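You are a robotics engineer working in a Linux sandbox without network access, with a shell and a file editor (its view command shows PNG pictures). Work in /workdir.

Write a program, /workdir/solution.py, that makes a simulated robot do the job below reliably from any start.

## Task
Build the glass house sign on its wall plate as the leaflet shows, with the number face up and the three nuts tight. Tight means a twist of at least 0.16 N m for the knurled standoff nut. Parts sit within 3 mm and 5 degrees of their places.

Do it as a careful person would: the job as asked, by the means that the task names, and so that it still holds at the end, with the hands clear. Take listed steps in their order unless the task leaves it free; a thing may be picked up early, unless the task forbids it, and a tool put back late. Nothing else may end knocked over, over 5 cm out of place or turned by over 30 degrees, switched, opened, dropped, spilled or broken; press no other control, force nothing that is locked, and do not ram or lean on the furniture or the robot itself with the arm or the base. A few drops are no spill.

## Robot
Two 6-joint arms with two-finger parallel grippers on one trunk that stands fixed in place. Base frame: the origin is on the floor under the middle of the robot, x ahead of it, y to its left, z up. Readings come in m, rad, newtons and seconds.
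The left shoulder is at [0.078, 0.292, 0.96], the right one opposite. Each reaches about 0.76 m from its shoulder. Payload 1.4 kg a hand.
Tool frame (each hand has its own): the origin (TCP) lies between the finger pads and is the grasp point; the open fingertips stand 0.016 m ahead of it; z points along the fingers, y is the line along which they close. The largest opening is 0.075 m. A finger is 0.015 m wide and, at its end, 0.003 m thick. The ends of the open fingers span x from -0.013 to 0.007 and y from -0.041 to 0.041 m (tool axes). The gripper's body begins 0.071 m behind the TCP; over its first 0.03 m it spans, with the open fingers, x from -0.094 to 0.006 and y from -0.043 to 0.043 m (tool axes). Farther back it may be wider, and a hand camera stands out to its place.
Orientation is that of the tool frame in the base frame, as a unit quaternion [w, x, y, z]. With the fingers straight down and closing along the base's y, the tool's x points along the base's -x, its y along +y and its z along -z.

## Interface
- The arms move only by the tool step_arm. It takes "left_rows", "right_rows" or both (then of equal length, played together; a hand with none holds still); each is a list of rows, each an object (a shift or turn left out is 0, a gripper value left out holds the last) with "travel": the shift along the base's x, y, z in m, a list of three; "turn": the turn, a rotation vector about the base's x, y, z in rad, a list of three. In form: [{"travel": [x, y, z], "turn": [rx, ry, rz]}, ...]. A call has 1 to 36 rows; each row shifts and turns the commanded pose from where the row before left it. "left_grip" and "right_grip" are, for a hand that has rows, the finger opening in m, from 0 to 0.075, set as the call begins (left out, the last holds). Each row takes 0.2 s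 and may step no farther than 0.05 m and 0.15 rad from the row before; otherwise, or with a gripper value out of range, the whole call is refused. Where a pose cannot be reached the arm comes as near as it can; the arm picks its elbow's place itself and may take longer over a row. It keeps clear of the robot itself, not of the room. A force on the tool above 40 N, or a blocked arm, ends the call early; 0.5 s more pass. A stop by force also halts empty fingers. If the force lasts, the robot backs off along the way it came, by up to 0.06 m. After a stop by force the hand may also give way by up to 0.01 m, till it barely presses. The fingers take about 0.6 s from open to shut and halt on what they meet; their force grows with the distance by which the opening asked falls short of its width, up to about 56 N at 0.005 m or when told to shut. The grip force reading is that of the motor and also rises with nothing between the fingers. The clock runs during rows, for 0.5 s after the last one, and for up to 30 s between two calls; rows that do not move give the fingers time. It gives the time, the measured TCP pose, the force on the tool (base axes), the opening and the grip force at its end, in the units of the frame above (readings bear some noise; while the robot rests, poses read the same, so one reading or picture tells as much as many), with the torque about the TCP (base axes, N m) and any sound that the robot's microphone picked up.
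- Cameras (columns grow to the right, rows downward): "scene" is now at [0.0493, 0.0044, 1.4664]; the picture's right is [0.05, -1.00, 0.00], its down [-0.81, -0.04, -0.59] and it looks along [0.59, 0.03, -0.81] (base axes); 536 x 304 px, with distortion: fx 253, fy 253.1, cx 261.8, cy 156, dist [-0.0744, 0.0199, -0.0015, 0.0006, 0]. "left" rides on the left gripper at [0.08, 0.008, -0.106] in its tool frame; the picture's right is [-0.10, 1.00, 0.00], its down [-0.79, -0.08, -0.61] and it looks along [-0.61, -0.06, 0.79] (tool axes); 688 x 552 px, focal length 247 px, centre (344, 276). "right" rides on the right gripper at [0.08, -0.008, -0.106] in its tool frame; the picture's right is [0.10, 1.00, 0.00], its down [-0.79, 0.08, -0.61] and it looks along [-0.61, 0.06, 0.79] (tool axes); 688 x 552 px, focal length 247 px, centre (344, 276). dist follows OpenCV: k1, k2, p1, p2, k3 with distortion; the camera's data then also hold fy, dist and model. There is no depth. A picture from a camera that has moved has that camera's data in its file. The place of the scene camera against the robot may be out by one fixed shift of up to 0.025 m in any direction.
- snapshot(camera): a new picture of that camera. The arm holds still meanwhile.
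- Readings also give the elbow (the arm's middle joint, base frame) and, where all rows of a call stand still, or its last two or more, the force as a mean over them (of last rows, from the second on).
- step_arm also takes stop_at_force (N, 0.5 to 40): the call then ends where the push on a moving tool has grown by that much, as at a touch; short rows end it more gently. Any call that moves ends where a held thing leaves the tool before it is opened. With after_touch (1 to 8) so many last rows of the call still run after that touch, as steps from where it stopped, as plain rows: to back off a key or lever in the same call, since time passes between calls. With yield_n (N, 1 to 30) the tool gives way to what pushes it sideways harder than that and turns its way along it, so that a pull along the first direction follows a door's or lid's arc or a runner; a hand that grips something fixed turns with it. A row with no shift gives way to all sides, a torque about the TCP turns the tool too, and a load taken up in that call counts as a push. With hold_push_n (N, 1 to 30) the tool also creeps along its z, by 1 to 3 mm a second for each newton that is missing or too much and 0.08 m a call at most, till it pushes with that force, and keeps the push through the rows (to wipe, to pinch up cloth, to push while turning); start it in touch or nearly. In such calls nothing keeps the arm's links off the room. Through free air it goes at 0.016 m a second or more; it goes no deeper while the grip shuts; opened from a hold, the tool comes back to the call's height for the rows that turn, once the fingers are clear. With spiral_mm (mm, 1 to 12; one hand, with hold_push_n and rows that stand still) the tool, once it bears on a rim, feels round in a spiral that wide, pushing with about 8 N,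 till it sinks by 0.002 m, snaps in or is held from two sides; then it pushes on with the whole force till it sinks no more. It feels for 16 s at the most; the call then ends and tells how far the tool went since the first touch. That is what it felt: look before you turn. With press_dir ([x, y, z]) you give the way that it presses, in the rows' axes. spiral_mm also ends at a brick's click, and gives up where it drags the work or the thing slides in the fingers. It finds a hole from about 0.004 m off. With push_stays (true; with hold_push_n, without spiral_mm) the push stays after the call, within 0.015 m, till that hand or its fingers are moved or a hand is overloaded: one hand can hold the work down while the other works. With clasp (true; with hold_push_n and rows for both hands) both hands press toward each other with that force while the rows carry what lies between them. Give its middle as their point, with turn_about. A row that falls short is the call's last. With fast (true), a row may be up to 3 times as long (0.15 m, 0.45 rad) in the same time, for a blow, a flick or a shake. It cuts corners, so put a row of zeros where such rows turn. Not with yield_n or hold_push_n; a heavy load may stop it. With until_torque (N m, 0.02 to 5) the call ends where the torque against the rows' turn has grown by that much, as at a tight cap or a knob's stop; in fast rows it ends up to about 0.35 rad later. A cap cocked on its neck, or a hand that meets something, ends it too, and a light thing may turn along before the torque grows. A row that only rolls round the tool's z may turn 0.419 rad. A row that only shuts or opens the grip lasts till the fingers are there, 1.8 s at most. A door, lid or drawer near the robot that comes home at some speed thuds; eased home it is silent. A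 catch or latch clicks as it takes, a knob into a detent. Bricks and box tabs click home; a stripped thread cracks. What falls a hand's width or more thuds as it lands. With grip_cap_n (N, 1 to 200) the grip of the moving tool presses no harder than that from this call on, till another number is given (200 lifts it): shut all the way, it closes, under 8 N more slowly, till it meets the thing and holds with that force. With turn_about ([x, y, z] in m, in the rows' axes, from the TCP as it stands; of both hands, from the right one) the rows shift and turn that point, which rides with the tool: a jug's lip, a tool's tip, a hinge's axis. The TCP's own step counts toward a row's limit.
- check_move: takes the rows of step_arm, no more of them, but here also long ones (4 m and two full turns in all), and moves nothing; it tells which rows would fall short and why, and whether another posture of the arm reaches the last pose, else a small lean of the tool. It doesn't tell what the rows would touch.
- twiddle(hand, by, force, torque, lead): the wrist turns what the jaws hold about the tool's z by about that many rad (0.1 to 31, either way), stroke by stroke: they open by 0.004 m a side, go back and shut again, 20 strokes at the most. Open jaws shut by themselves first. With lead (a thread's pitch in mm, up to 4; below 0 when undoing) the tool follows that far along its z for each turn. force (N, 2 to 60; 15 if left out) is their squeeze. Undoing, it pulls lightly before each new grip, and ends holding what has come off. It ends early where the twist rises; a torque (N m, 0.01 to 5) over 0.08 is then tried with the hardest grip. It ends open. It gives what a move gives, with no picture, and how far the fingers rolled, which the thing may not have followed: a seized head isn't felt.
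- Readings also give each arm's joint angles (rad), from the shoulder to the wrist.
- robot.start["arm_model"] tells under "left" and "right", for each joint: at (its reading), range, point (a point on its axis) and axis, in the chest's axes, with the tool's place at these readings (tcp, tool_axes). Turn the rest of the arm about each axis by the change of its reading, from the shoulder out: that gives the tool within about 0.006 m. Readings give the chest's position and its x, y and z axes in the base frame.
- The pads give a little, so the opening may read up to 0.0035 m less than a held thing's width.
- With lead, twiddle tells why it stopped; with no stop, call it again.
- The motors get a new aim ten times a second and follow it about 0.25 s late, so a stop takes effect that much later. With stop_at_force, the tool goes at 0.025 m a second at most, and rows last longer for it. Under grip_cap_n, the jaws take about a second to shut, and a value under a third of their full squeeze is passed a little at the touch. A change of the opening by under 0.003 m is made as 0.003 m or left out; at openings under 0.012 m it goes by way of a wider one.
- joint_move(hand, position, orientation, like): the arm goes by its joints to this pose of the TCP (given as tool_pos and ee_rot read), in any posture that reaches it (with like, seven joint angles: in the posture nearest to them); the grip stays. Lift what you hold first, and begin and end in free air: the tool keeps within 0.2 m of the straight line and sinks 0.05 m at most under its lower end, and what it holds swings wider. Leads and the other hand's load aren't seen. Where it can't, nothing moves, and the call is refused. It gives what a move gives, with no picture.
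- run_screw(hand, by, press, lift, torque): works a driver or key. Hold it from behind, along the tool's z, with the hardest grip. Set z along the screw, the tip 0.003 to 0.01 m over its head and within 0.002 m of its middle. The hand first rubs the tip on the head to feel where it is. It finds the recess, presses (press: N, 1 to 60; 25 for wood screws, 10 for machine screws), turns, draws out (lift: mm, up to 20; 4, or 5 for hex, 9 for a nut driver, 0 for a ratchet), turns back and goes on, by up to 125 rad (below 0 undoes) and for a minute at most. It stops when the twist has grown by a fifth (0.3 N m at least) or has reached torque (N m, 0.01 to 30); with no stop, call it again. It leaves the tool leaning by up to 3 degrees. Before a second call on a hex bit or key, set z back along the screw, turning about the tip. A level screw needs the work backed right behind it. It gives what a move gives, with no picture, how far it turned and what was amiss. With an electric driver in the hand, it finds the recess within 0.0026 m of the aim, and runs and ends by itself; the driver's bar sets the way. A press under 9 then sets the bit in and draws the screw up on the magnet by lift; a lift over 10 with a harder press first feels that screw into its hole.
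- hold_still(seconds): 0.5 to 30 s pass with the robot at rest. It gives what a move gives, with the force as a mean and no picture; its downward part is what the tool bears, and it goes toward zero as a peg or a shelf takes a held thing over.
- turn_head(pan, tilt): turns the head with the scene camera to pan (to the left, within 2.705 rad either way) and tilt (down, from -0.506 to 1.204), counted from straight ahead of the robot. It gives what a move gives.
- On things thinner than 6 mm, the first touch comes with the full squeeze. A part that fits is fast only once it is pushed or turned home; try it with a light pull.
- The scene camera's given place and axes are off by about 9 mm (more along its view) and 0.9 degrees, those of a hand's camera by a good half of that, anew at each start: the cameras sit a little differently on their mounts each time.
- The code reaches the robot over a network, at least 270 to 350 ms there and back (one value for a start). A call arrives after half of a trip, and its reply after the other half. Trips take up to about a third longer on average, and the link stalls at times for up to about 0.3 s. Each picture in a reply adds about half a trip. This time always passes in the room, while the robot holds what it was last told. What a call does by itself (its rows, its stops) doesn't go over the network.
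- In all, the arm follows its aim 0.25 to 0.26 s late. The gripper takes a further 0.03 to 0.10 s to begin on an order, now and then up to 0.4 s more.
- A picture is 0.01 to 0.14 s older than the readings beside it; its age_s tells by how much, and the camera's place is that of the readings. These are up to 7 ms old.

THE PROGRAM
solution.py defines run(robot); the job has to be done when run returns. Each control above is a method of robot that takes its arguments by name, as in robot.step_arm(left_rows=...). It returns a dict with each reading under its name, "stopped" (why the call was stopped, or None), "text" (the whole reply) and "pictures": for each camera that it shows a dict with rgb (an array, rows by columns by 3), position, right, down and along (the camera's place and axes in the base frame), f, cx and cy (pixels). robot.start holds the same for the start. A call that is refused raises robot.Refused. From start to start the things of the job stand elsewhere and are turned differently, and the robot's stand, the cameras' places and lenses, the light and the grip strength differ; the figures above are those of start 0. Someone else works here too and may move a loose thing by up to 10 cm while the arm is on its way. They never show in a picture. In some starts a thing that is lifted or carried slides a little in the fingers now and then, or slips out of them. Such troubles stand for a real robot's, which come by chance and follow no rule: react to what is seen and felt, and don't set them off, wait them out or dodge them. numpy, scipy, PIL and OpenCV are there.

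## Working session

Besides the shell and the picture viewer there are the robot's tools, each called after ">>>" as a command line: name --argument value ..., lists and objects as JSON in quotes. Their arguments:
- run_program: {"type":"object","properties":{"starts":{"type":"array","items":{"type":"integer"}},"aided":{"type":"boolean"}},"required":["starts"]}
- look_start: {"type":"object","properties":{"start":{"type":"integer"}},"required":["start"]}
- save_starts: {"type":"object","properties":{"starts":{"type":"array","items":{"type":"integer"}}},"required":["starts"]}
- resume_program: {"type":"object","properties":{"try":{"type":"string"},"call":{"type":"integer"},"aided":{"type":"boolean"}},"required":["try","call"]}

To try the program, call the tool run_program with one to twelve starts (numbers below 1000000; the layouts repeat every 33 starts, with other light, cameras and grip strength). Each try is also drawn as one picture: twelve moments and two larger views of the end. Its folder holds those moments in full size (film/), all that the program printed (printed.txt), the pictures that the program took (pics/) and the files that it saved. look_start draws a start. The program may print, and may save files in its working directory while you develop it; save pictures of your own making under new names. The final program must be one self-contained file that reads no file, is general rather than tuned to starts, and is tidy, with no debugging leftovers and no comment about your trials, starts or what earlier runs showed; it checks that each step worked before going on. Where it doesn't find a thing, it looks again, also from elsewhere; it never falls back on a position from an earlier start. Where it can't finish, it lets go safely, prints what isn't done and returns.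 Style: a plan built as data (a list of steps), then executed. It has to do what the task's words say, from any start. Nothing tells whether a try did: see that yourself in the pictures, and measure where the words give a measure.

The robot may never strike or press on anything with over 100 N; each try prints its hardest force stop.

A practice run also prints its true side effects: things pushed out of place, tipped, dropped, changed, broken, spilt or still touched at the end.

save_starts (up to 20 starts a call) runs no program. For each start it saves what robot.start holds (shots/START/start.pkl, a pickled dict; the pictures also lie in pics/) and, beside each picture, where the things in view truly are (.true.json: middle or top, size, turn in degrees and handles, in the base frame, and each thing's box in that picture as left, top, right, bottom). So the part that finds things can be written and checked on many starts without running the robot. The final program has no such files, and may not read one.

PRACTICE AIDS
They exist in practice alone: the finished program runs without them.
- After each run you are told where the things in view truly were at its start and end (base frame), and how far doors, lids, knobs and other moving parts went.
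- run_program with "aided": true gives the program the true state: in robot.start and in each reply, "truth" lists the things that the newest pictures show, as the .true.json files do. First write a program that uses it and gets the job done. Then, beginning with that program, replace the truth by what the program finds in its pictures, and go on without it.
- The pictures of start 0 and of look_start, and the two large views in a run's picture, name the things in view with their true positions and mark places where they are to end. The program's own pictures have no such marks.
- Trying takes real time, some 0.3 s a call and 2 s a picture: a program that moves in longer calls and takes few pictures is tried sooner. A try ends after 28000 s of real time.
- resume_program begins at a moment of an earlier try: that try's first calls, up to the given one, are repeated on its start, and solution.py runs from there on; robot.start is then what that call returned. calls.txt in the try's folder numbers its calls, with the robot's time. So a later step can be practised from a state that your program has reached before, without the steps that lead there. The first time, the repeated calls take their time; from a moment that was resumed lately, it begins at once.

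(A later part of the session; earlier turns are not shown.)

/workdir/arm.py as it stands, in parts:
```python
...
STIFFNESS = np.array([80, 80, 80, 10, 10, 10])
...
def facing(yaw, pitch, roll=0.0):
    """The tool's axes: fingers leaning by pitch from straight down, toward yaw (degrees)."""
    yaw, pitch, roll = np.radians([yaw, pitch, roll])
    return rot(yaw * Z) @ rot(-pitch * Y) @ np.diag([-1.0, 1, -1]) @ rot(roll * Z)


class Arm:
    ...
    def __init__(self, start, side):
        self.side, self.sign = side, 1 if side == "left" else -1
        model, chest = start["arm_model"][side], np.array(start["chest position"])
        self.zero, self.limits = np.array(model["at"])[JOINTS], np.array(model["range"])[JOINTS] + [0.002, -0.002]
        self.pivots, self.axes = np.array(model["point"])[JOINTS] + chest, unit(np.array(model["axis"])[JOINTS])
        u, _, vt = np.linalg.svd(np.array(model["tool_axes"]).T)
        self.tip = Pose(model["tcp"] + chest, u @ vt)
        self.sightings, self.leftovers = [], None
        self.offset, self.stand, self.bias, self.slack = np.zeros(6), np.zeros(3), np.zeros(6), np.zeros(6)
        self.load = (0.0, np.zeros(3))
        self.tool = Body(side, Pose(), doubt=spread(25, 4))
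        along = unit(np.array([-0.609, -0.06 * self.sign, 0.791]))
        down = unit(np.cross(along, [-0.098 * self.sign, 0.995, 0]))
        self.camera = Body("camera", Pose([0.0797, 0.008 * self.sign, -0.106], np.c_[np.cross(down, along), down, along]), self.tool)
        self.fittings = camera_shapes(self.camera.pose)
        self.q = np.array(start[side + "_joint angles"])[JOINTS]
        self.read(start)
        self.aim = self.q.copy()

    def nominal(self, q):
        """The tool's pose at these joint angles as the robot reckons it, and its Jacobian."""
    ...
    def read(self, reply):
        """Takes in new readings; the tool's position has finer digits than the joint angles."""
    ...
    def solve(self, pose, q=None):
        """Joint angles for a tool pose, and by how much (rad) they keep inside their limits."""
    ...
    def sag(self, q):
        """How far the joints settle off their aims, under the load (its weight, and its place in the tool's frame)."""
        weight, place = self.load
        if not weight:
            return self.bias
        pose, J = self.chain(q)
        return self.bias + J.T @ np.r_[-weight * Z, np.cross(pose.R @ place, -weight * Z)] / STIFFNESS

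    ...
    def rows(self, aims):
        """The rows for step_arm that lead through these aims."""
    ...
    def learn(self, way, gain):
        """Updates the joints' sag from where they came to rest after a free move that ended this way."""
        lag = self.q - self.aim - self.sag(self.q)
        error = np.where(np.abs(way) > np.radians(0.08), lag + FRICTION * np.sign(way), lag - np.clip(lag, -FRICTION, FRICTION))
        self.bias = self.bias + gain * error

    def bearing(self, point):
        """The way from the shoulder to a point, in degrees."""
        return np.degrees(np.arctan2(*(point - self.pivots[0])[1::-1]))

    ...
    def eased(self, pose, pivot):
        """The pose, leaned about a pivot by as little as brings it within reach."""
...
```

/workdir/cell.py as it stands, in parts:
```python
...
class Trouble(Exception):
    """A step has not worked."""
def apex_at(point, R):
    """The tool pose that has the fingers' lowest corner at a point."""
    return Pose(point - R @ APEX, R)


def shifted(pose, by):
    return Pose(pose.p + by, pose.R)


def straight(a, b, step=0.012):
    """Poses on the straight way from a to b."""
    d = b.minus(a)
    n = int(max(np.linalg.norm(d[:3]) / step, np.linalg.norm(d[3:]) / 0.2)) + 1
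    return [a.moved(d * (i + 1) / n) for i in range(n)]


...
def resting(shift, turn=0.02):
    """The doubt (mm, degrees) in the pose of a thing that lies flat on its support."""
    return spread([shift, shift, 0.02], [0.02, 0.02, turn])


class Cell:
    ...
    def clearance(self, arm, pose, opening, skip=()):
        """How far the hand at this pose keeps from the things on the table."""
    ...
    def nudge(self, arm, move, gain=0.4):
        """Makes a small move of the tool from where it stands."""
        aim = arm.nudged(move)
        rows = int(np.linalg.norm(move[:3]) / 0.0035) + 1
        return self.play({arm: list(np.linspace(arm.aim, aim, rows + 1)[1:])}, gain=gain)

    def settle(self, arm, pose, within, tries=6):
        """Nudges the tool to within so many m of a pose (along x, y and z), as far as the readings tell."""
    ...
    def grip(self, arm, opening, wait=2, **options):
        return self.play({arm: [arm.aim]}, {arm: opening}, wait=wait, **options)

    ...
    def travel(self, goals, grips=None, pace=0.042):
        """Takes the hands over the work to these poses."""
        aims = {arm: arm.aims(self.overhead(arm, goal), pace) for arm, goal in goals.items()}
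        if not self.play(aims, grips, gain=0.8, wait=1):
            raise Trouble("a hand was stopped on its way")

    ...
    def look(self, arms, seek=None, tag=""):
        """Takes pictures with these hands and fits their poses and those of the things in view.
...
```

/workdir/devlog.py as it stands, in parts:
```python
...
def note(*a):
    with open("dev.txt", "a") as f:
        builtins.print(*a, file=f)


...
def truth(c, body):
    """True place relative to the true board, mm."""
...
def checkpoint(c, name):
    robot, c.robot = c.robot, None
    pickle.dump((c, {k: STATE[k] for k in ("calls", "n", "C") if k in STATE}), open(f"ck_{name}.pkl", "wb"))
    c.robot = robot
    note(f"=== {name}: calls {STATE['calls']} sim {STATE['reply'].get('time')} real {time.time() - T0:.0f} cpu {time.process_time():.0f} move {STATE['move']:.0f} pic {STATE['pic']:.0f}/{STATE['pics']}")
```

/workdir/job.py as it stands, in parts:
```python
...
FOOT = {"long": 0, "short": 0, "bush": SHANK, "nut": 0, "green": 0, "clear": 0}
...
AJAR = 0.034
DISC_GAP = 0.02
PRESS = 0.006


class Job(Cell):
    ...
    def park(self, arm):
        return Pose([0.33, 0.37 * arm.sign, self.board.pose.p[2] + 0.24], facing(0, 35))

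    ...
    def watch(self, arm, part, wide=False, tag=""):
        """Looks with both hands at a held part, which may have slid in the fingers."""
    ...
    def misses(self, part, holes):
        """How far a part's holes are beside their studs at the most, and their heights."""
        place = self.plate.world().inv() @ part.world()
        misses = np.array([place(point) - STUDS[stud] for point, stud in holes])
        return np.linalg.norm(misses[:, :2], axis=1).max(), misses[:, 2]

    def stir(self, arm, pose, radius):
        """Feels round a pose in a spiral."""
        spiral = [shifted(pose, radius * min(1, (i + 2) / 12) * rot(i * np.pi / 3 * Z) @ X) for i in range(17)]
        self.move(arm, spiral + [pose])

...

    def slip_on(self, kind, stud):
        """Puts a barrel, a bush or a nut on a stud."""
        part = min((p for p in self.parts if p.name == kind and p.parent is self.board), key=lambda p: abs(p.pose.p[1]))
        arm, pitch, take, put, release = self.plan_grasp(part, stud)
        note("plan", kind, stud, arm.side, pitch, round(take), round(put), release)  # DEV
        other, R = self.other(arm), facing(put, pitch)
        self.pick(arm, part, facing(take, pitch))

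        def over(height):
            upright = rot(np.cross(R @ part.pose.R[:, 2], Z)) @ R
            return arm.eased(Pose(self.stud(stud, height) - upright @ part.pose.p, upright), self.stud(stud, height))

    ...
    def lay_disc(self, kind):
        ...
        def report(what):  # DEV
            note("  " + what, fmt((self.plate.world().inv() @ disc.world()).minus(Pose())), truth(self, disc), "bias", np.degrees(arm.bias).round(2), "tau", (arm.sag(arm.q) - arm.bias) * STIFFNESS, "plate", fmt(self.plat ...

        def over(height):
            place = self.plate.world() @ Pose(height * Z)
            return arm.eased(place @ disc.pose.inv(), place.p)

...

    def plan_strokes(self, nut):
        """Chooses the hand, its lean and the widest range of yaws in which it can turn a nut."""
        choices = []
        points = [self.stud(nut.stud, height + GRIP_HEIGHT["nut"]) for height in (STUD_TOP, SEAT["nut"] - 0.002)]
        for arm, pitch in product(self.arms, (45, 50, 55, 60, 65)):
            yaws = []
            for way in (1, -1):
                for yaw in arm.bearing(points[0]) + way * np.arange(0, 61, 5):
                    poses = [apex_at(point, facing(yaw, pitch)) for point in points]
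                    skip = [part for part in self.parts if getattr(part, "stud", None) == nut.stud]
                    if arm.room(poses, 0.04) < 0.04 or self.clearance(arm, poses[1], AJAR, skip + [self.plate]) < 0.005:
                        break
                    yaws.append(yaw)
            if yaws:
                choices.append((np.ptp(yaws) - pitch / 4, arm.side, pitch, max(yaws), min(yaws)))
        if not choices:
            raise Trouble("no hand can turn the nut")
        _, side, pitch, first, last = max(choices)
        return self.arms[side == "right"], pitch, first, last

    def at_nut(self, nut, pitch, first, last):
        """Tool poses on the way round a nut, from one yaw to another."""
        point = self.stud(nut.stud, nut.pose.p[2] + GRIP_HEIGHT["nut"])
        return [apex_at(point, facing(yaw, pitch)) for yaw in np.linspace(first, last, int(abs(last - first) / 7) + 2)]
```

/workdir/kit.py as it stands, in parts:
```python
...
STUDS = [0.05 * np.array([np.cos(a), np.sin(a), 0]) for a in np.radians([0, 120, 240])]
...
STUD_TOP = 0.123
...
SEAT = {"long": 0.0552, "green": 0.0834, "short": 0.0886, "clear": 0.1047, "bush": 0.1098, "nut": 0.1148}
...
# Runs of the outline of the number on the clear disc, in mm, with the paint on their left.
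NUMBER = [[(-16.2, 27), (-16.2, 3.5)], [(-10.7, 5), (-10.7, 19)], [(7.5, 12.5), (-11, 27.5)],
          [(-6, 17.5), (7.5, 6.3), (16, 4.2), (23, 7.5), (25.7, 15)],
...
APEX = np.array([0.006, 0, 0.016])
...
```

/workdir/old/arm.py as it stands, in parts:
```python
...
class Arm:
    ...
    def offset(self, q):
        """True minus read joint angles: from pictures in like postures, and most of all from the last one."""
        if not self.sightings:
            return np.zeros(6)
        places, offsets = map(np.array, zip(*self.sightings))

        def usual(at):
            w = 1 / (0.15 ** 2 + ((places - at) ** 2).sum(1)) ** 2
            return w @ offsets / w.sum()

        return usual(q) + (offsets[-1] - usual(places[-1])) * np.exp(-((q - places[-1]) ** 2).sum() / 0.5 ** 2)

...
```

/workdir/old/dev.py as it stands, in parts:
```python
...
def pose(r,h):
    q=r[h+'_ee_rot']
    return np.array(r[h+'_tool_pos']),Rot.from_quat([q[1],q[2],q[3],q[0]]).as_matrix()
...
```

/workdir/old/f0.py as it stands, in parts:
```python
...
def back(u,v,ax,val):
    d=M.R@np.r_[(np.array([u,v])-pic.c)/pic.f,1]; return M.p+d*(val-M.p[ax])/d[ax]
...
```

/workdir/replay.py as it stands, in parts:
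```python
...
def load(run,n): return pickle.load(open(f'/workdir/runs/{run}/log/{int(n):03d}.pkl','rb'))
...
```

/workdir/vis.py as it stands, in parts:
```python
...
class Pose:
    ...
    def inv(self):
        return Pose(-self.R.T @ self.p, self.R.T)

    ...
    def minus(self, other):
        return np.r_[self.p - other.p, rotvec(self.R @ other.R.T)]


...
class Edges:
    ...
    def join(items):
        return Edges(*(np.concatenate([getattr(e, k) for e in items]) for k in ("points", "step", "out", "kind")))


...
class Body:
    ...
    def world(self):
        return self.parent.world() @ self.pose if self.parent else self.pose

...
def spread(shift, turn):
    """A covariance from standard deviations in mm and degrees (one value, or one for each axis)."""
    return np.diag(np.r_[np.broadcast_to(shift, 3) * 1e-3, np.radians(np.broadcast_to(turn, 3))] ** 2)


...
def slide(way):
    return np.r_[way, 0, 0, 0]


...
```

View /workdir/tmp/a.png

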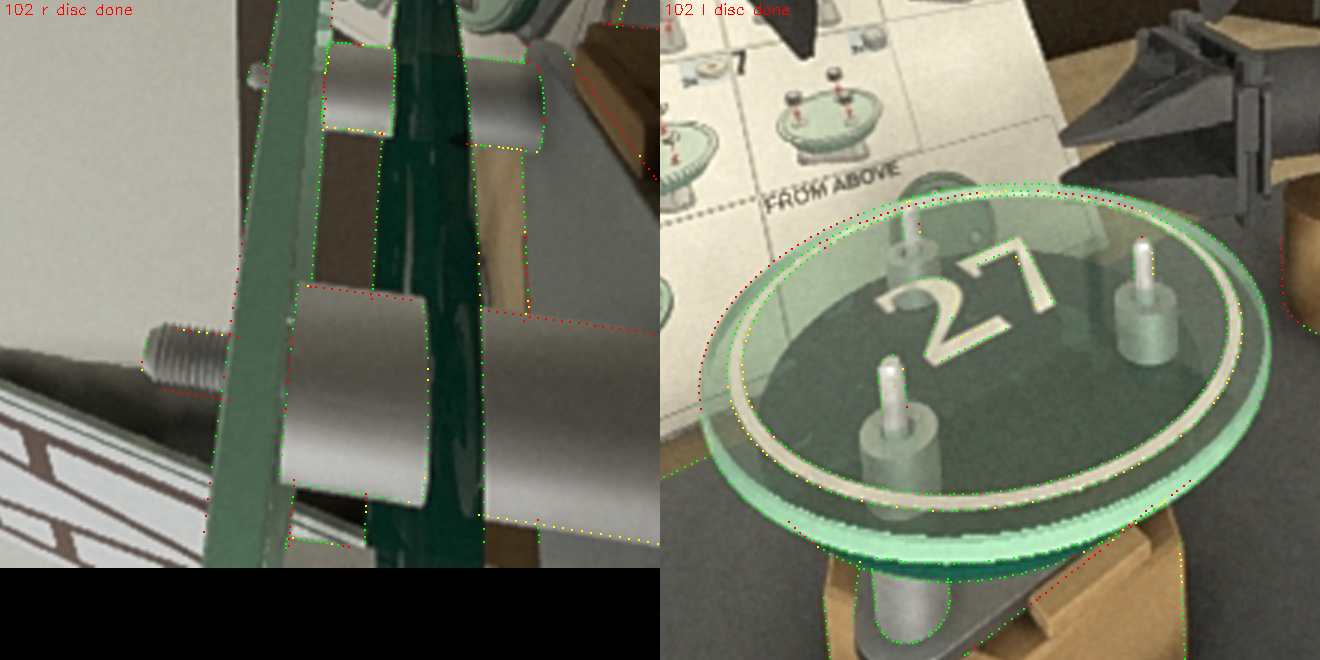

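```bash
cd /workdir && export OMP_NUM_THREADS=1 && python - <<'EOF'
import numpy as np, kit
def sub(f,a,b,n=1):
    s=open(f).read(); assert s.count(a)>=1,(f,a); open(f,'w').write(s.replace(a,b) if n==0 else s.replace(a,b,n))
a=np.radians(-0.97); R=np.array([[np.cos(a),-np.sin(a)],[np.sin(a),np.cos(a)]])
N=[[tuple(round(float(v),1) for v in R@p) for p in run] for run in kit.NUMBER]
s=open('kit.py').read(); i=s.index('NUMBER = '); j=s.index('\n\n\ndef box')
txt='NUMBER = ['+', '.join(map(str,N[:3]))+',\n          '+', '.join(map(str,N[3:5]))+',\n          '+', '.join(map(str,N[5:]))+']'
open('kit.py','w').write(s[:i]+txt+s[j:]); print(txt)
s=open('job.py').read()
a=s.index('    def stir(self'); b=s.index('    def slip_on(self')
s=s[:a]+'''    def lower(self, arm, part, over, holes, height, enough):
        """Lowers a held part toward a height with a light touch, till it is low enough. Tells whether it seems to be.

        over gives the tool's pose for a height of the part; holes are pairs of a point on the part and its stud."""
        drop = self.misses(part, holes)[1].mean() - height
        for _ in range(4):
            move = over(self.misses(part, holes)[1].mean()).minus(arm.tool.pose) * np.repeat([0.85, 0.6], 3)
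            self.nudge(arm, move - slide(drop * Z), gain=0)
            off, heights = self.misses(part, holes)
            self.report("down", part, holes)  # DEV
            if heights.max() < enough or off > 0.003:
                break
            drop = 0.0018
        return heights.max() < enough and off < 0.004

    def report(self, what, part, holes):  # DEV
        place = self.plate.world().inv() @ part.world()  # DEV
        note("  " + what, *[fmt(place(point) - STUDS[stud]) for point, stud in holes], truth(self, part))  # DEV

    def thread(self, arm, part, over, holes, sunk):
        """Gets a held part so far down over the studs' tips, beginning again where it stays on top of them."""
        top = STUD_TOP + FOOT[part.name]
        self.watch(arm, part, tag="over")
        for attempt in range(10):
            self.move(arm, straight(arm.tool.pose, over(top + 0.005)), gain=0.7)
            for _ in range(4):
                self.watch(arm, part, tag="aim")
                self.report("aim", part, holes)  # DEV
                off, heights = self.misses(part, holes)
                if off < 0.0018 and np.ptp(heights) < 0.003:
                    break
                self.nudge(arm, over(top + 0.004).minus(arm.tool.pose) * np.repeat([0.85, 0.6], 3))
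            self.lower(arm, part, over, holes, top - 0.0045, top - sunk - 0.0005)
            off, heights = self.misses(part, holes)
            if heights.max() < top - 0.001:
                self.watch(arm, part, tag="fed")
                self.report("fed", part, holes)  # DEV
                off, heights = self.misses(part, holes)
                if heights.max() < top - sunk and off < (0.002 if len(holes) == 1 else 0.004):
                    return
            self.move(arm, straight(arm.tool.pose, arm.eased(shifted(arm.tool.pose, 0.012 * Z), part.world().p)), gain=0.7)
            self.plate.doubt = self.plate.doubt + resting(0.5, 0.5)
        raise Trouble(f"the {part.name} doesn't go over the stud")

'''+s[b:]
s=s.replace('PRESS = 0.006\n','')
open('job.py','w').write(s)
EOF
cat > solution.py <<'EOF'
import os
os.environ["OMP_NUM_THREADS"] = "1"
import sys, traceback, pickle
sys.path.insert(0, "/workdir")
from job import *


def resume(robot, run, name):
    c, st = pickle.load(open(f"/workdir/runs/{run}/ck_{name}.pkl", "rb"))
    c.robot = Spy(robot)
    STATE.update(st)
    return c


def nut_test(c, stud, cap, limit, pause, crack):
    nut = next(p for p in c.parts if p.name == "nut" and getattr(p, "stud", None) == stud)
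    arm, pitch, first, last = c.plan_strokes(nut)
    note("strokes", arm.side, pitch, first, last)
    other = c.other(arm)
    mid = (first + last) / 2
    c.travel({arm: shifted(c.at_nut(nut, pitch, mid, mid)[0], 0.02 * Z), other: c.park(other)}, {arm: AJAR})
    c.look([arm], tag="nut hover")
    c.move(arm, straight(arm.tool.pose, c.at_nut(nut, pitch, mid, mid)[0]) + c.at_nut(nut, pitch, mid, first), gain=0.7)

    def tr():
        T = min((t for t in STATE["truth"] if "nut" in t["name"]), key=lambda t: np.linalg.norm(t["centre"] - STATE["C"] - STUDS[stud] - 0.125 * Z))
        return T["yaw"], T["centre"][2] - 0.76

    def yaw():
        return np.degrees(np.arctan2(arm.tool.pose.R[1, 2], arm.tool.pose.R[0, 2]))

    def lag():
        return np.degrees(arm.nominal(arm.q)[0].minus(arm.nominal(arm.aim)[0])[5])
    for k in range(40):
        if k % 4 == 0:
            nut.doubt = nut.doubt + spread([0, 0, 1], 0)
            c.look([arm], tag="nut")
        way = c.at_nut(nut, pitch, first, last)
        m0 = arm.tool.pose(APEX) - way[0](APEX)
        y0, _ = tr()
        h0, t0 = yaw(), arm.torque[2]
        ok = c.move(arm, way[1:], grip=0, pause=pause, pace=0.045, grip_cap_n=cap, until_torque=limit)
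        y1, z = tr()
        turned = (y1 - y0 - 10) % -360 + 10
        note(f"stroke {k} miss {fmt(m0)} {fmt(arm.tool.pose(APEX) - way[0](APEX))} hand {yaw() - h0:.0f} nut {turned:.0f} lag {lag():.1f} z {z * 1e3:.0f} est {nut.pose.p[2] * 1e3:.1f} T {t0} {arm.torque} F {arm.force} grip {arm.opening} {STATE['reply'][arm.side + '_gripper_force']}")
        c.move(arm, c.at_nut(nut, pitch, min(yaw(), first - 1), first)[1:], grip=AJAR, pause=3, pace=0.045, gain=0.5)
        if z < 0.1232 and (not ok or turned > -30):
            break
    checkpoint(c, f"seated{stud}")
    note("plate", truth(c, c.plate))
    for cap in crack:
        c.move(arm, c.at_nut(nut, pitch, yaw(), mid + 25), grip=AJAR, pause=3, pace=0.045, gain=0.5)
        c.look([arm], tag="nut")
        c.settle(arm, c.at_nut(nut, pitch, mid + 25, 0)[0], 0.0015)
        t0 = arm.torque[2]
        c.grip(arm, 0, wait=5, grip_cap_n=cap)
        y0, h0 = tr()[0], yaw()
        note("cap", cap, "grip", arm.opening, STATE['reply'][arm.side + '_gripper_force'], "T", t0, arm.torque)
        for a in range(0, 48, 4):
            c.move(arm, c.at_nut(nut, pitch, mid + 21 - a, 0)[:1], wait=1)
            note(f"  step {a + 4} hand {yaw() - h0:.1f} nut {(tr()[0] - y0 - 10) % -360 + 10:.1f} lag {lag():.1f} T {arm.torque} F {arm.force} {truth(c, c.plate)}")
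    c.move(arm, straight(arm.tool.pose, arm.eased(shifted(arm.tool.pose, 0.025 * Z), arm.tool.pose.p)), grip=AJAR, pause=5)
    c.look([arm], tag="nut done")


def run(robot):
    c = resume(robot, "016_start1", "14")
    for stud, args in enumerate([(15, 0.15, 4, (8, 15, 30, 200, 200)), (30, 0.2, 3, (30,)), (200, 0.3, 2, (200,))]):
        try:
            if stud:
                c.slip_on("nut", stud)
                checkpoint(c, f"nut{stud}")
            nut_test(c, stud, *args)
        except Exception:
            note(traceback.format_exc())
EOF
python -c "import solution"; rm -f dev.txt
```

```text
NUMBER = [[(-15.7, 27.3), (-16.1, 3.8)], [(-10.6, 5.2), (-10.4, 19.2)], [(7.7, 12.4), (-10.5, 27.7)],
          [(-5.7, 17.6), (7.6, 6.2), (16.1, 3.9), (23.1, 7.1), (26.0, 14.6)], [(24.5, -28.9), (24.9, -5.4)],
          [(19.4, -6.8), (19.1, -21.3)], [(17.6, -22.3), (-16.1, -7.7)], [(-16.2, -13.4), (22.5, -29.6)]]
```

>>> resume_program --try "016_start1" --call 451 --aided true

```text
start 1: the program ran to its end; ended at 980 s after 103 calls; force stops 0; side effects: none; picture: runs/017_start1/film.png
truly, at the start (base frame, m): green drilled disc middle [0.52, 0.235, 0.822], turned -90.0 degrees; clear number disc middle [0.52, -0.235, 0.822], turned -90.0 degrees; long standoff barrel middle [0.37, 0.206, 0.774], turned 0.0 degrees; short standoff barrel middle [0.37, 0.05, 0.768], turned 0.0 degrees; white nylon bush middle [0.37, -0.05, 0.772], turned 0.0 degrees; long standoff barrel middle [0.37, 0.258, 0.774], turned 0.0 degrees; short standoff barrel middle [0.37, 0.102, 0.768], turned 0.0 degrees; white nylon bush middle [0.37, -0.102, 0.772], turned 0.0 degrees; long standoff barrel middle [0.37, 0.31, 0.774], turned 0.0 degrees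; short standoff barrel middle [0.37, 0.154, 0.768], turned 0.0 degrees; white nylon bush middle [0.37, -0.154, 0.772], turned 0.0 degrees; knurled standoff nut middle [0.37, -0.206, 0.767], turned 0.0 degrees; knurled standoff nut middle [0.37, -0.258, 0.767], turned 0.0 degrees; knurled standoff nut middle [0.37, -0.31, 0.767], turned 0.0 degrees; steel wall plate middle [0.512, 0.0, 0.847], turned -90.0 degrees; sign work board middle [0.48, 0.0, 0.78], turned -90.0 degrees
truly, at the end (base frame, m): green drilled disc middle [0.589, 0.117, 0.796], turned -100.0 degrees; clear number disc middle [0.594, 0.117, 0.817], turned -100.0 degrees; short standoff barrel middle [0.641, 0.108, 0.807], turned 18.0 degrees; white nylon bush middle [0.641, 0.108, 0.824], turned -55.0 degrees; short standoff barrel middle [0.575, 0.164, 0.807], turned -7.0 degrees; white nylon bush middle [0.495, 0.179, 0.764], turned 85.0 degrees; long standoff barrel middle [0.559, 0.079, 0.78], turned -54.0 degrees; short standoff barrel middle [0.56, 0.079, 0.807], turned 15.0 degrees; white nylon bush middle [0.486, 0.084, 0.764], turned -100.0 degrees; knurled standoff nut middle [0.641, 0.108, 0.837], turned 173.0 degrees; knurled standoff nut middle [0.492, -0.038, 0.817], turned 75.0 degrees; knurled standoff nut middle [0.37, -0.31, 0.767], turned 0.0 degrees; sign work board middle [0.48, 0.0, 0.78], turned -90.0 degrees; steel wall plate middle [0.604, 0.114, 0.797], turned -100.0 degrees; house sign leaflet middle [0.778, 0.006, 0.873], turned -92.0 degrees
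```

```bash
cd /workdir; ls runs | tail -1; grep -v "^look" runs/017*/dev.txt | cut -c1-190 | head -110
```

```text
017_start1
strokes left 45 27.938112223599816 -92.06188777640018
stroke 0 miss [4.9 -2.5 -1.9] [7.0 -7.8 6.2] hand -116 nut -116 lag 2.1 z 128 est 121.0 T -0.07 [-0.06 -0.02  0.03] F [-3.1  0.7  0.2] grip 0.0224 16.3
stroke 1 miss [2.9 -4.4 4.8] [11.0 -7.8 23.5] hand -117 nut -123 lag 0.5 z 128 est 121.0 T -0.08 [0.   0.04 0.05] F [-4.5  3.3  4.5] grip 0.022 11.8
   !! 645.1 ["left hand out of reach, approached as far as the arm can: row 1 (row 1: the arm can't take that pose from this posture; short by 0.0 m and 0.122 rad)"]
stroke 2 miss [10.3 -5.2 17.0] [7.9 10.5 -17.5] hand 3 nut -344 lag 1.1 z 128 est 121.0 T 0.05 [ 0.06 -0.03  0.11] F [-9.7  4.4  1.8] grip 0.0 45.6
stroke 3 miss [-12.0 35.8 -18.3] [11.7 2.4 -16.0] hand -122 nut -60 lag 1.2 z 128 est 121.0 T -0.07 [ 0.09 -0.1   0.07] F [-10.5   3.1  -2. ] grip 0.0 31.4
  trials 0.48 0.49 0.31 0.21 0.28 0.27 0.25 0.25
stroke 4 miss [-10.7 38.1 -11.3] [12.2 -11.7 -6.9] hand -124 nut -151 lag 1.0 z 127 est 120.4 T -0.09 [ 0.07 -0.07  0.13] F [-10.7   3.2  -3.4] grip 0.0 44.7
stroke 5 miss [3.3 -34.4 -4.8] [-11.7 -6.6 8.3] hand -110 nut 2 lag -0.9 z 127 est 120.4 T -0.15 [ 0.01 -0.03  0.06] F [ 1.5 -1.   3.2] grip 0.0 45.9
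stroke 6 miss [-12.9 3.4 -9.1] [-9.7 -3.6 8.3] hand -121 nut -340 lag -1.0 z 127 est 120.4 T -0.03 [0.01 0.   0.09] F [-0.7 -0.9  2. ] grip 0.0 28.6
   !! 727.2 ["left hand out of reach, approached as far as the arm can: row 1 (row 1: the arm can't take that pose from this posture; short by 0.0 m and 0.052 rad)"]
stroke 7 miss [-11.0 -4.3 10.3] [8.1 3.9 5.0] hand 3 nut 7 lag 0.3 z 127 est 120.4 T -0.02 [-0.14 -0.04  0.  ] F [3.2 0.4 0.3] grip 0.0 0.1
stroke 8 miss [-6.8 3.8 -7.0] [-1.6 1.4 -8.9] hand -119 nut -120 lag -0.4 z 127 est 120.1 T -0.08 [0.08 0.11 0.1 ] F [14.3 -6.   2.3] grip 0.0217 13.4
stroke 9 miss [-6.7 5.1 -14.9] [-3.2 6.1 -16.0] hand -122 nut -128 lag -0.3 z 127 est 120.1 T 0.0 [0.09 0.13 0.14] F [11.8 -5.3  4.7] grip 0.0217 15.7
stroke 10 miss [-8.3 5.5 -16.3] [-4.2 3.0 -17.8] hand -123 nut -119 lag -0.7 z 127 est 120.1 T -0.14 [ 0.06 -0.09  0.19] F [-8.   1.3  4.1] grip 0.0217 15.5
   !! 800.3 ['stopped in row 16 (left hand): the torque grew by the amount asked; the commanded pose is now the measured one']
stroke 11 miss [-7.2 6.9 -17.8] [-3.4 1.6 -15.1] hand -73 nut -55 lag 0.0 z 127 est 120.1 T -0.1 [ 0.19  0.01 -0.05] F [ 2.1 -1.4 -0.2] grip 0.0217 16.2
  trials 0.41 0.40 0.23 0.21 0.25 0.26 0.19 0.20
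   !! 814.9 ['stopped in row 16 (left hand): the torque grew by the amount asked; the commanded pose is now the measured one']
stroke 12 miss [-3.6 4.8 -13.9] [-2.2 0.1 -14.3] hand -73 nut -59 lag 0.0 z 127 est 119.7 T -0.08 [ 0.14 -0.01 -0.03] F [ 1.1 -1.8 -0.6] grip 0.022 12.0
unreachable [ 0.5387 -0.0075  0.9019] [0.6983 1.231  0.2814 1.2763 2.2666 1.0603]
Traceback (most recent call last):
  File "solution.py", line 73, in run
    nut_test(c, stud, *args)
    ~~~~~~~~^^^^^^^^^^^^^^^^
  File "solution.py", line 46, in nut_test
    c.move(arm, c.at_nut(nut, pitch, min(yaw(), first - 1), first)[1:], grip=AJAR, pause=3, pace=0.045, gain=0.5)
    ~~~~~~^^^^^^^^^^^^^^^^^^^^^^^^^^^^^^^^^^^^^^^^^^^^^^^^^^^^^^^^^^^^^^^^^^^^^^^^^^^^^^^^^^^^^^^^^^^^^^^^^^^^^^^
  File "/workdir/cell.py", line 118, in move
    aims = [arm.aim] * pause + arm.aims(self.route(arm, poses), pace)
                                        ~~~~~~~~~~^^^^^^^^^^^^
  File "/workdir/cell.py", line 112, in route
    raise Trouble(f"the {arm.side} hand can't reach {np.round(pose.p, 2)}")
cell.Trouble: the left hand can't reach [ 0.54 -0.01  0.9 ]

plan nut 1 right 45 7 40 0.1205
   !! 819.2 ['stopped in row 11 (left hand): the held thing left the tool; the commanded pose is now the measured one']
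Traceback (most recent call last):
  File "solution.py", line 71, in run
    c.slip_on("nut", stud)
    ~~~~~~~~~^^^^^^^^^^^^^
  File "/workdir/job.py", line 199, in slip_on
    self.pick(arm, part, facing(take, pitch))
    ~~~~~~~~~^^^^^^^^^^^^^^^^^^^^^^^^^^^^^^^^
  File "/workdir/job.py", line 108, in pick
    self.travel({arm: apex_at(part.world()([-0.01, 0, 0.06]), R), other: self.park(other)}, {arm: WIDE})
    ~~~~~~~~~~~^^^^^^^^^^^^^^^^^^^^^^^^^^^^^^^^^^^^^^^^^^^^^^^^^^^^^^^^^^^^^^^^^^^^^^^^^^^^^^^^^^^^^^^^^
  File "/workdir/cell.py", line 168, in travel
    raise Trouble("a hand was stopped on its way")
cell.Trouble: a hand was stopped on its way

plan nut 2 right 45 7 32 0.1205
  trials 0.48 0.48 0.38 0.43 0.35 0.41 0.48 0.49
  trials 0.44 0.45 0.44 0.32 0.44 0.35 0.44 0.44
  settle right [2.0 -1.6 -4.5] [-0.1 -1.6 -0.9] [-0.8 -0.0 0.2]
  grasp miss [0.4 0.3 -0.4] true [-130 -258    8] y1 t0 opening 0.022 9.2
  watch left 85 0.25 0 55
  trials 0.32 0.33 0.28 0.32 0.30 0.25 0.31 0.27
  trials 0.31 0.31 0.29 0.23 0.26 0.26 0.22 0.32
  moved nut [2.0 0.0 1.0 ; -0.0 4.0 0.0]
  trials 0.33 0.34 0.34 0.34 0.34 0.34 0.32 0.35
  trials 0.28 0.29 0.29 0.29 0.29 0.29 0.29 0.29
  aim [1.0 1.9 123.1] true [-26 -41 136] y26 t9
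  trials 0.33 0.33 0.34 0.34 0.34 0.34 0.34 0.34
  trials 0.30 0.31 0.31 0.31 0.31 0.31 0.31 0.31
  aim [1.6 1.6 125.2] true [-25 -41 139] y26 t9
  trials 0.36 0.36 0.36 0.36 0.36 0.36 0.36 0.36
  trials 0.29 0.28 0.28 0.28 0.28 0.28 0.28 0.28
  aim [0.0 0.3 127.1] true [-27 -43 141] y26 t10
  down [0.2 0.2 122.2] true [-27 -43 137] y26 t10
  down [-1.5 0.5 119.4] true [-28 -43 134] y26 t10
  trials 0.37 0.40 0.41 0.41 0.39 0.40 0.41 0.39
  trials 0.29 0.28 0.29 0.29 0.28 0.29 0.29 0.29
  fed [-2.8 -0.5 121.5] true [-28 -43 134] y26 t10
  trials 0.34 0.38 0.38 0.38 0.38 0.38 0.38 0.38
  trials 0.29 0.29 0.29 0.29 0.29 0.29 0.29 0.29
  aim [2.8 -0.1 127.8] true [-24 -43 141] y26 t10
  trials 0.37 0.38 0.38 0.38 0.38 0.38 0.38 0.38
  trials 0.28 0.29 0.29 0.29 0.29 0.29 0.29 0.29
  aim [2.7 -0.4 127.6] true [-24 -43 141] y26 t10
  trials 0.37 0.38 0.38 0.39 0.39 0.39 0.39 0.37
  trials 0.31 0.31 0.31 0.31 0.31 0.31 0.31 0.31
  aim [-2.2 0.4 126.8] true [-28 -42 139] y26 t10
  trials 0.37 0.36 0.36 0.36 0.36 0.36 0.37 0.36
  trials 0.31 0.31 0.31 0.31 0.31 0.31 0.31 0.31
  aim [-2.5 0.6 126.6] true [-28 -42 139] y26 t9
  down [-0.5 0.3 118.8] true [-26 -43 132] y26 t9
  trials 0.39 0.41 0.41 0.41 0.41 0.41 0.40 0.41
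  trials 0.30 0.31 0.31 0.31 0.31 0.31 0.31 0.31
  fed [-0.6 -0.5 119.9] true [-26 -43 132] y26 t9
  trials 0.28 0.28 0.27 0.23 0.25 0.25 0.28 0.27
  trials 0.29 0.29 0.30 0.30 0.29 0.29 0.29 0.29
  moved nut [-0.0 0.0 6.0 ; 0.0 0.0 0.0]
  done [1.3 -0.6 126.3] 0.35294117647058826 true [ -8 -38  57] y75 t0 true [104 114  37] y-100 t0 [1.1 0.7 0.7 ; 0.1 0.0 -0.1]
=== nut2: calls 530 sim 920.8 real 3844 cpu 77 move 2757 pic 77/29
strokes right 45 91.6278080887752 -28.372191911224796
  trials 0.32 0.33 0.26 0.33 0.27 0.33 0.31 0.32
  trials 0.27 0.27 0.29 0.26 0.26 0.32 0.31 0.27
stroke 0 miss [1.8 -2.8 2.2] [-0.6 1.3 -0.2] hand -120 nut 0 lag 0.2 z 57 est 126.2 T 0.0 [0.11 0.   0.08] F [-4.9 -4.9 -1.4] grip 0.0 43.7
=== seated2: calls 536 sim 952.3 real 3894 cpu 83 move 2797 pic 80/31
plate true [104 114  37] y-100 t0
  trials 0.39 0.40 0.37 0.33 0.30 0.37 0.33 0.34
  settle right [1.0 3.7 0.8] [1.2 0.7 -1.1]
cap 200 grip 0.0 45.7 T 0.06 [ 0.01 -0.02  0.  ]
  step 4 hand -3.5 nut 0.0 lag -0.0 T [ 0.01 -0.05 -0.03] F [-2.5 -1.5 -0.3] true [104 114  37] y-100 t0
  step 8 hand -7.6 nut 0.0 lag 0.1 T [-0.01  0.02  0.04] F [1.1 0.1 0.6] true [104 114  37] y-100 t0
  step 12 hand -11.6 nut 0.0 lag 0.2 T [0.03 0.11 0.  ] F [5.2 2.  1.4] true [104 114  37] y-100 t0
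  step 16 hand -15.7 nut 0.0 lag 0.0 T [ 0.12 -0.01  0.04] F [-3.4 -2.1 -3.6] true [104 114  37] y-100 t0
  step 20 hand -19.8 nut 0.0 lag -0.1 T [-0.01  0.11  0.02] F [7.7 4.5 0.2] true [104 114  37] y-100 t0
  step 24 hand -23.7 nut 0.0 lag 0.2 T [-0.01  0.01  0.03] F [ 0.1  0.2 -0.6] true [104 114  37] y-100 t0
```

```bash
cd /workdir && export OMP_NUM_THREADS=1 && grep "^look" runs/017*/dev.txt | head -6 | cut -c1-200; sed -n 452,462p runs/017_start1/calls.txt; python - <<'EOF'
import pickle
from job import *
np.set_printoptions(linewidth=200,suppress=True,precision=3)
c,st=pickle.load(open('/workdir/runs/016_start1/ck_14.pkl','rb'))
nut=[p for p in c.parts if p.name=='nut' and hasattr(p,'stud')][0]
arm=c.arms[0]
print('bias',np.degrees(arm.bias),'offset',np.degrees(arm.offset),arm.stand, len(arm.sightings))
q=np.array([0,0.5,1.8,-0.2,1.57,0])
way=c.at_nut(nut,45,27.9,-92)
Q=[]
for p in way:
    q,room=arm.solve(p,q); Q.append(q); print(q,round(room,3))
arm.q=Q[0].copy(); arm.aim=Q[0]-arm.bias
aims=arm.aims(Q[1:],0.045); print(len(aims), len(arm.rows(aims)))
EOF
ls runs/017_start1/log | head -5; rm -f dev.txt
```

```text
look#140 nut hover | left [0.5 0.1 0.5 ; -0.1 -0.0 -0.1] 0.72
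look#141 nut | left [0.9 0.1 -3.6 ; 0.3 0.2 -0.1] 0.62
look#142 nut | left [-0.5 3.7 3.9 ; -0.0 -0.4 2.1] 0.52
look#143 nut | left [0.8 -2.8 0.5 ; -0.3 0.1 -1.1] 0.61
look#144 nut | left [-1.1 -1.8 1.8 ; -0.5 -0.9 -1.3] 0.52
look#145 hover | nut [-0.2 -0.0 0.0 ; -0.0 0.0 -0.0] 0.96 | right [0.7 1.1 -0.3 ; 0.2 -0.0 0.1] 0.48
452 614.7 s step_arm
453 615.0 s snapshot
454 619.1 s step_arm
455 619.5 s snapshot
456 629.4 s step_arm
457 635.3 s step_arm
458 643.4 s step_arm
459 645.1 s step_arm
460 657.0 s step_arm
461 658.1 s step_arm
462 663.8 s step_arm
bias [-1.041 -0.4   -2.712  4.052 -2.58  -0.961] offset [ 0.714  0.01  -0.142  2.14   1.455  1.782] [ 0.001 -0.001 -0.001] 31
[0.7   1.109 0.525 1.124 2.265 1.037] 0.081
[0.691 0.959 0.823 0.881 2.216 0.887] 0.125
[0.68  0.869 0.998 0.712 2.157 0.746] 0.152
[0.667 0.804 1.125 0.578 2.087 0.616] 0.171
[0.651 0.754 1.22  0.473 2.01  0.494] 0.185
[0.633 0.717 1.293 0.391 1.926 0.381] 0.196
[0.614 0.688 1.347 0.329 1.836 0.274] 0.204
[0.593 0.668 1.385 0.286 1.742 0.171] 0.21
[0.57  0.656 1.408 0.261 1.645 0.071] 0.213
[ 0.548  0.652  1.416  0.252  1.547 -0.028] 0.214
[ 0.525  0.656  1.409  0.26   1.449 -0.127] 0.213
[ 0.503  0.668  1.387  0.285  1.352 -0.227] 0.21
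[ 0.481  0.687  1.349  0.327  1.257 -0.33 ] 0.204
[ 0.461  0.716  1.295  0.388  1.167 -0.439] 0.196
[ 0.443  0.754  1.222  0.471  1.082 -0.554] 0.185
[ 0.427  0.803  1.126  0.577  1.003 -0.676] 0.171
[ 0.413  0.869  0.998  0.711  0.934 -0.808] 0.152
[ 0.402  0.959  0.822  0.881  0.874 -0.949] 0.125
[ 0.393  1.11   0.523  1.125  0.826 -1.099] 0.08
20 20
140.pkl
141.pkl
142.pkl
143.pkl
144.pkl
```

View /workdir/runs/017_start1/film.png

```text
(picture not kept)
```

```bash
cd /workdir && export OMP_NUM_THREADS=1 && python - <<'EOF'
def sub(f,a,b,n=1):
    s=open(f).read(); assert s.count(a)>=1,(f,a); open(f,'w').write(s.replace(a,b) if n==0 else s.replace(a,b,n))
sub('arm.py','self.offset, self.stand, self.bias, self.slack = np.zeros(6), np.zeros(3), np.zeros(6), np.zeros(6)','self.offset, self.stand, self.slack = np.zeros(6), np.zeros(3), np.zeros(6)')
sub('arm.py','''            return self.bias
''','''            return np.zeros(6)
''')
sub('arm.py','return self.bias + J.T @','return J.T @')
sub('arm.py','''"""Updates the joints' sag from where they came to rest after a free move that ended this way."""''',
'''"""Corrects the aim, which the robot doesn't tell, from where the joints came to rest after a free move that ended this way."""''')
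sub('arm.py','self.bias = self.bias + gain * error','self.aim = self.aim + gain * error')
sub('job.py',''', "bias", np.degrees(arm.bias).round(2), "tau", (arm.sag(arm.q) - arm.bias) * STIFFNESS, "plate"''',''', "plate"''')
s=open('job.py').read()
a=s.index('    def plan_strokes(self')
s=s[:a]+'''    def plan_strokes(self, nut):
        """Chooses the hand, its lean and the widest range of yaws in which it can turn a nut."""
        choices = []
        points = [self.stud(nut.stud, height) for height in (STUD_TOP + 0.02, SEAT["nut"])]
        skip = [self.plate] + [part for part in self.parts if getattr(part, "stud", None) == nut.stud]
        for arm, pitch, spare in product(self.arms, (45, 50, 55, 60, 65), (0.11, 0.07)):
            yaws = []
            for way in (1, -1):
                for yaw in arm.bearing(points[0]) + way * np.arange(0, 41, 5):
                    poses = [apex_at(point, facing(yaw, pitch)) for point in points]
                    if arm.room(poses, spare) < spare or self.clearance(arm, poses[1], AJAR, skip) < 0.004:
                        break
                    yaws.append(yaw)
            if yaws:
                choices.append((np.ptp(yaws) - pitch / 2 + 500 * spare, arm.side, pitch, max(yaws), min(yaws)))
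        if not choices:
            raise Trouble("no hand can turn the nut")
        _, side, pitch, first, last = max(choices)
        return self.arms[side == "right"], pitch, first, last

    def at_nut(self, nut, pitch, first, last):
        """Tool poses on the way round a nut, from one yaw to another."""
        point = self.stud(nut.stud, nut.pose.p[2] + 0.004)
        return [apex_at(point, facing(yaw, pitch)) for yaw in np.linspace(first, last, int(abs(last - first) / 7.5) + 2)]

    def spin(self, arm, nut, pitch, yaw, rounds, along=0.009, across=0.007, pace=0.007):
        """Rolls a loose nut down its thread: the left pad rubs forward along its rim, the right pad back."""
        middle, turned = shifted(self.at_nut(nut, pitch, yaw, yaw)[0], -0.003 * Z), rot(np.radians(yaw) * Z)
        corners = [(-along, -across, 0), (along, -across, 0), (along, across, 0), (-along, across, 0)]
        self.move(arm, [shifted(middle, turned @ corner) for corner in corners * rounds] + [middle], pace=pace)
'''
open('job.py','w').write(s)
EOF
cat > solution.py <<'EOF'
import os
os.environ["OMP_NUM_THREADS"] = "1"
import sys, traceback, pickle
sys.path.insert(0, "/workdir")
from job import *


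def resume(robot, run, name):
    c, st = pickle.load(open(f"/workdir/runs/{run}/ck_{name}.pkl", "rb"))
    c.robot = Spy(robot)
    STATE.update(st)
    for a in c.arms:
        a.aim = a.aim + getattr(a, "bias", 0)
    return c


def nut_test(c, stud, spins, crack):
    nut = next(p for p in c.parts if p.name == "nut" and getattr(p, "stud", None) == stud)
    arm, pitch, first, last = c.plan_strokes(nut)
    note("strokes", arm.side, pitch, first, last)
    other = c.other(arm)
    mid = (first + last) / 2
    at = lambda y: c.at_nut(nut, pitch, y, y)[0]

    def tr():
        T = min((t for t in STATE["truth"] if "nut" in t["name"]), key=lambda t: np.linalg.norm(t["centre"] - STATE["C"] - STUDS[stud] - 0.125 * Z))
        assert np.linalg.norm((T["centre"] - STATE["C"] - STUDS[stud])[:2]) < 0.005
        return T["yaw"], T["centre"][2] - 0.76

    def yaw():
        return np.degrees(np.arctan2(arm.tool.pose.R[1, 2], arm.tool.pose.R[0, 2]))

    def lag():
        return np.degrees(arm.nominal(arm.q)[0].minus(arm.nominal(arm.aim)[0])[5])

    def look():
        nut.doubt = nut.doubt + spread([0, 0, 1], 0)
        c.look([arm], tag="nut")
    c.travel({arm: shifted(at(mid), 0.025 * Z), other: c.park(other)}, {arm: AJAR})
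    c.settle(arm, shifted(at(mid), 0.02 * Z), 0.002)
    look()
    c.move(arm, straight(arm.tool.pose, at(mid)), gain=0.7)
    look()
    c.settle(arm, at(mid), 0.0015)
    c.grip(arm, 0.026)
    note("opening", arm.opening)
    for k in range(24):
        y0, _ = tr()
        par = spins[k % len(spins)]
        c.spin(arm, nut, pitch, mid, 1, *par)
        y1, z = tr()
        turned = (y1 - y0 - 30) % -360 + 30
        note(f"spin {k} {par} nut {turned:.0f} z {z * 1e3:.0f} est {nut.pose.p[2] * 1e3:.1f} miss {fmt(arm.tool.pose(APEX) - at(mid)(APEX))} t {STATE['reply']['time']} {truth(c, c.plate)}")
        if k % 4 == 3:
            look()
        if z < 0.1232 and turned > -10:
            break
        if k == 5 and z > 0.1275:
            break
    for k in range(32):
        c.move(arm, c.at_nut(nut, pitch, yaw(), first)[1:], grip=AJAR, pause=3, pace=0.045, gain=0.5)
        if k % 4 == 0:
            look()
        c.settle(arm, at(first), 0.003)
        m0 = arm.tool.pose(APEX) - at(first)(APEX)
        assert np.abs(m0).max() < 0.005
        y0, _ = tr()
        h0, t0 = yaw(), arm.torque[2]
        ok = c.move(arm, c.at_nut(nut, pitch, first, last)[1:], grip=0, pause=4, pace=0.045, grip_cap_n=8, **(dict(until_torque=0.1) if nut.pose.p[2] < 0.1165 else {}))
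        y1, z = tr()
        turned = (y1 - y0 - 10) % -360 + 10
        note(f"stroke {k} miss {fmt(m0)} {fmt(arm.tool.pose(APEX) - at(first)(APEX))} hand {yaw() - h0:.0f} nut {turned:.0f} lag {lag():.1f} z {z * 1e3:.0f} est {nut.pose.p[2] * 1e3:.1f} T {t0} {arm.torque} F {arm.force} grip {arm.opening} {STATE['reply'][arm.side + '_gripper_force']} t {STATE['reply']['time']}")
        if z < 0.1232 and (not ok or turned > -30):
            break
    c.grip(arm, AJAR)
    checkpoint(c, f"seated{stud}")
    for cap in crack:
        c.move(arm, c.at_nut(nut, pitch, yaw(), mid + 25), grip=AJAR, pause=3, pace=0.045, gain=0.5)
        look()
        c.settle(arm, at(mid + 25), 0.0015)
        t0 = arm.torque[2]
        c.grip(arm, 0, wait=5, grip_cap_n=cap)
        y0, h0 = tr()[0], yaw()
        note("cap", cap, "grip", arm.opening, STATE['reply'][arm.side + '_gripper_force'], "T", t0, arm.torque)
        for a in range(0, 40, 4):
            c.move(arm, [at(mid + 21 - a)])
            note(f"  step {a + 4} hand {yaw() - h0:.1f} nut {(tr()[0] - y0 - 10) % -360 + 10:.1f} lag {lag():.1f} T {arm.torque} F {arm.force} {truth(c, c.plate)}")
    c.grip(arm, AJAR)
    c.move(arm, straight(arm.tool.pose, arm.eased(shifted(arm.tool.pose, 0.025 * Z), arm.tool.pose.p)))
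    c.look([arm], tag="nut done")


def run(robot):
    c = resume(robot, "016_start1", "14")
    try:
        nut_test(c, 0, [(0.009, 0.005, 0.007), (0.009, 0.008, 0.007), (0.011, 0.008, 0.012), (0.009, 0.011, 0.01)], (8, 15, 30, 200))
    except Exception:
        note(traceback.format_exc())
EOF
python -c "import solution"; rm -f dev.txt
```

```text
(no output)
```

>>> resume_program --try "016_start1" --call 451 --aided true

```text
start 1: the program ran to its end; ended at 978 s after 132 calls; force stops 0; side effects: none; picture: runs/018_start1/film.png
truly, at the start (base frame, m): green drilled disc middle [0.52, 0.235, 0.822], turned -90.0 degrees; clear number disc middle [0.52, -0.235, 0.822], turned -90.0 degrees; long standoff barrel middle [0.37, 0.206, 0.774], turned 0.0 degrees; short standoff barrel middle [0.37, 0.05, 0.768], turned 0.0 degrees; white nylon bush middle [0.37, -0.05, 0.772], turned 0.0 degrees; long standoff barrel middle [0.37, 0.258, 0.774], turned 0.0 degrees; short standoff barrel middle [0.37, 0.102, 0.768], turned 0.0 degrees; white nylon bush middle [0.37, -0.102, 0.772], turned 0.0 degrees; long standoff barrel middle [0.37, 0.31, 0.774], turned 0.0 degrees; short standoff barrel middle [0.37, 0.154, 0.768], turned 0.0 degrees; white nylon bush middle [0.37, -0.154, 0.772], turned 0.0 degrees; knurled standoff nut middle [0.37, -0.206, 0.767], turned 0.0 degrees; knurled standoff nut middle [0.37, -0.258, 0.767], turned 0.0 degrees; knurled standoff nut middle [0.37, -0.31, 0.767], turned 0.0 degrees; steel wall plate middle [0.512, 0.0, 0.847], turned -90.0 degrees; sign work board middle [0.48, 0.0, 0.78], turned -90.0 degrees
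truly, at the end (base frame, m): green drilled disc middle [0.502, 0.002, 0.846], turned -91.0 degrees; clear number disc middle [0.5, 0.0, 0.867], turned -91.0 degrees; short standoff barrel middle [0.55, -0.001, 0.857], turned 4.0 degrees; white nylon bush middle [0.55, -0.001, 0.87], turned -9.0 degrees; long standoff barrel middle [0.476, 0.044, 0.83], turned -26.0 degrees; short standoff barrel middle [0.476, 0.044, 0.857], turned 0.0 degrees; white nylon bush middle [0.476, 0.044, 0.87], turned -9.0 degrees; short standoff barrel middle [0.474, -0.042, 0.857], turned -14.0 degrees; white nylon bush middle [0.474, -0.042, 0.87], turned 8.0 degrees; knurled standoff nut middle [0.55, -0.001, 0.882], turned -12.0 degrees; knurled standoff nut middle [0.37, -0.258, 0.767], turned 0.0 degrees; knurled standoff nut middle [0.37, -0.31, 0.767], turned 0.0 degrees; steel wall plate middle [0.513, 0.0, 0.847], turned -92.0 degrees; sign work board middle [0.48, 0.0, 0.78], turned -90.0 degrees; house sign leaflet middle [0.778, 0.006, 0.873], turned -92.0 degrees
```

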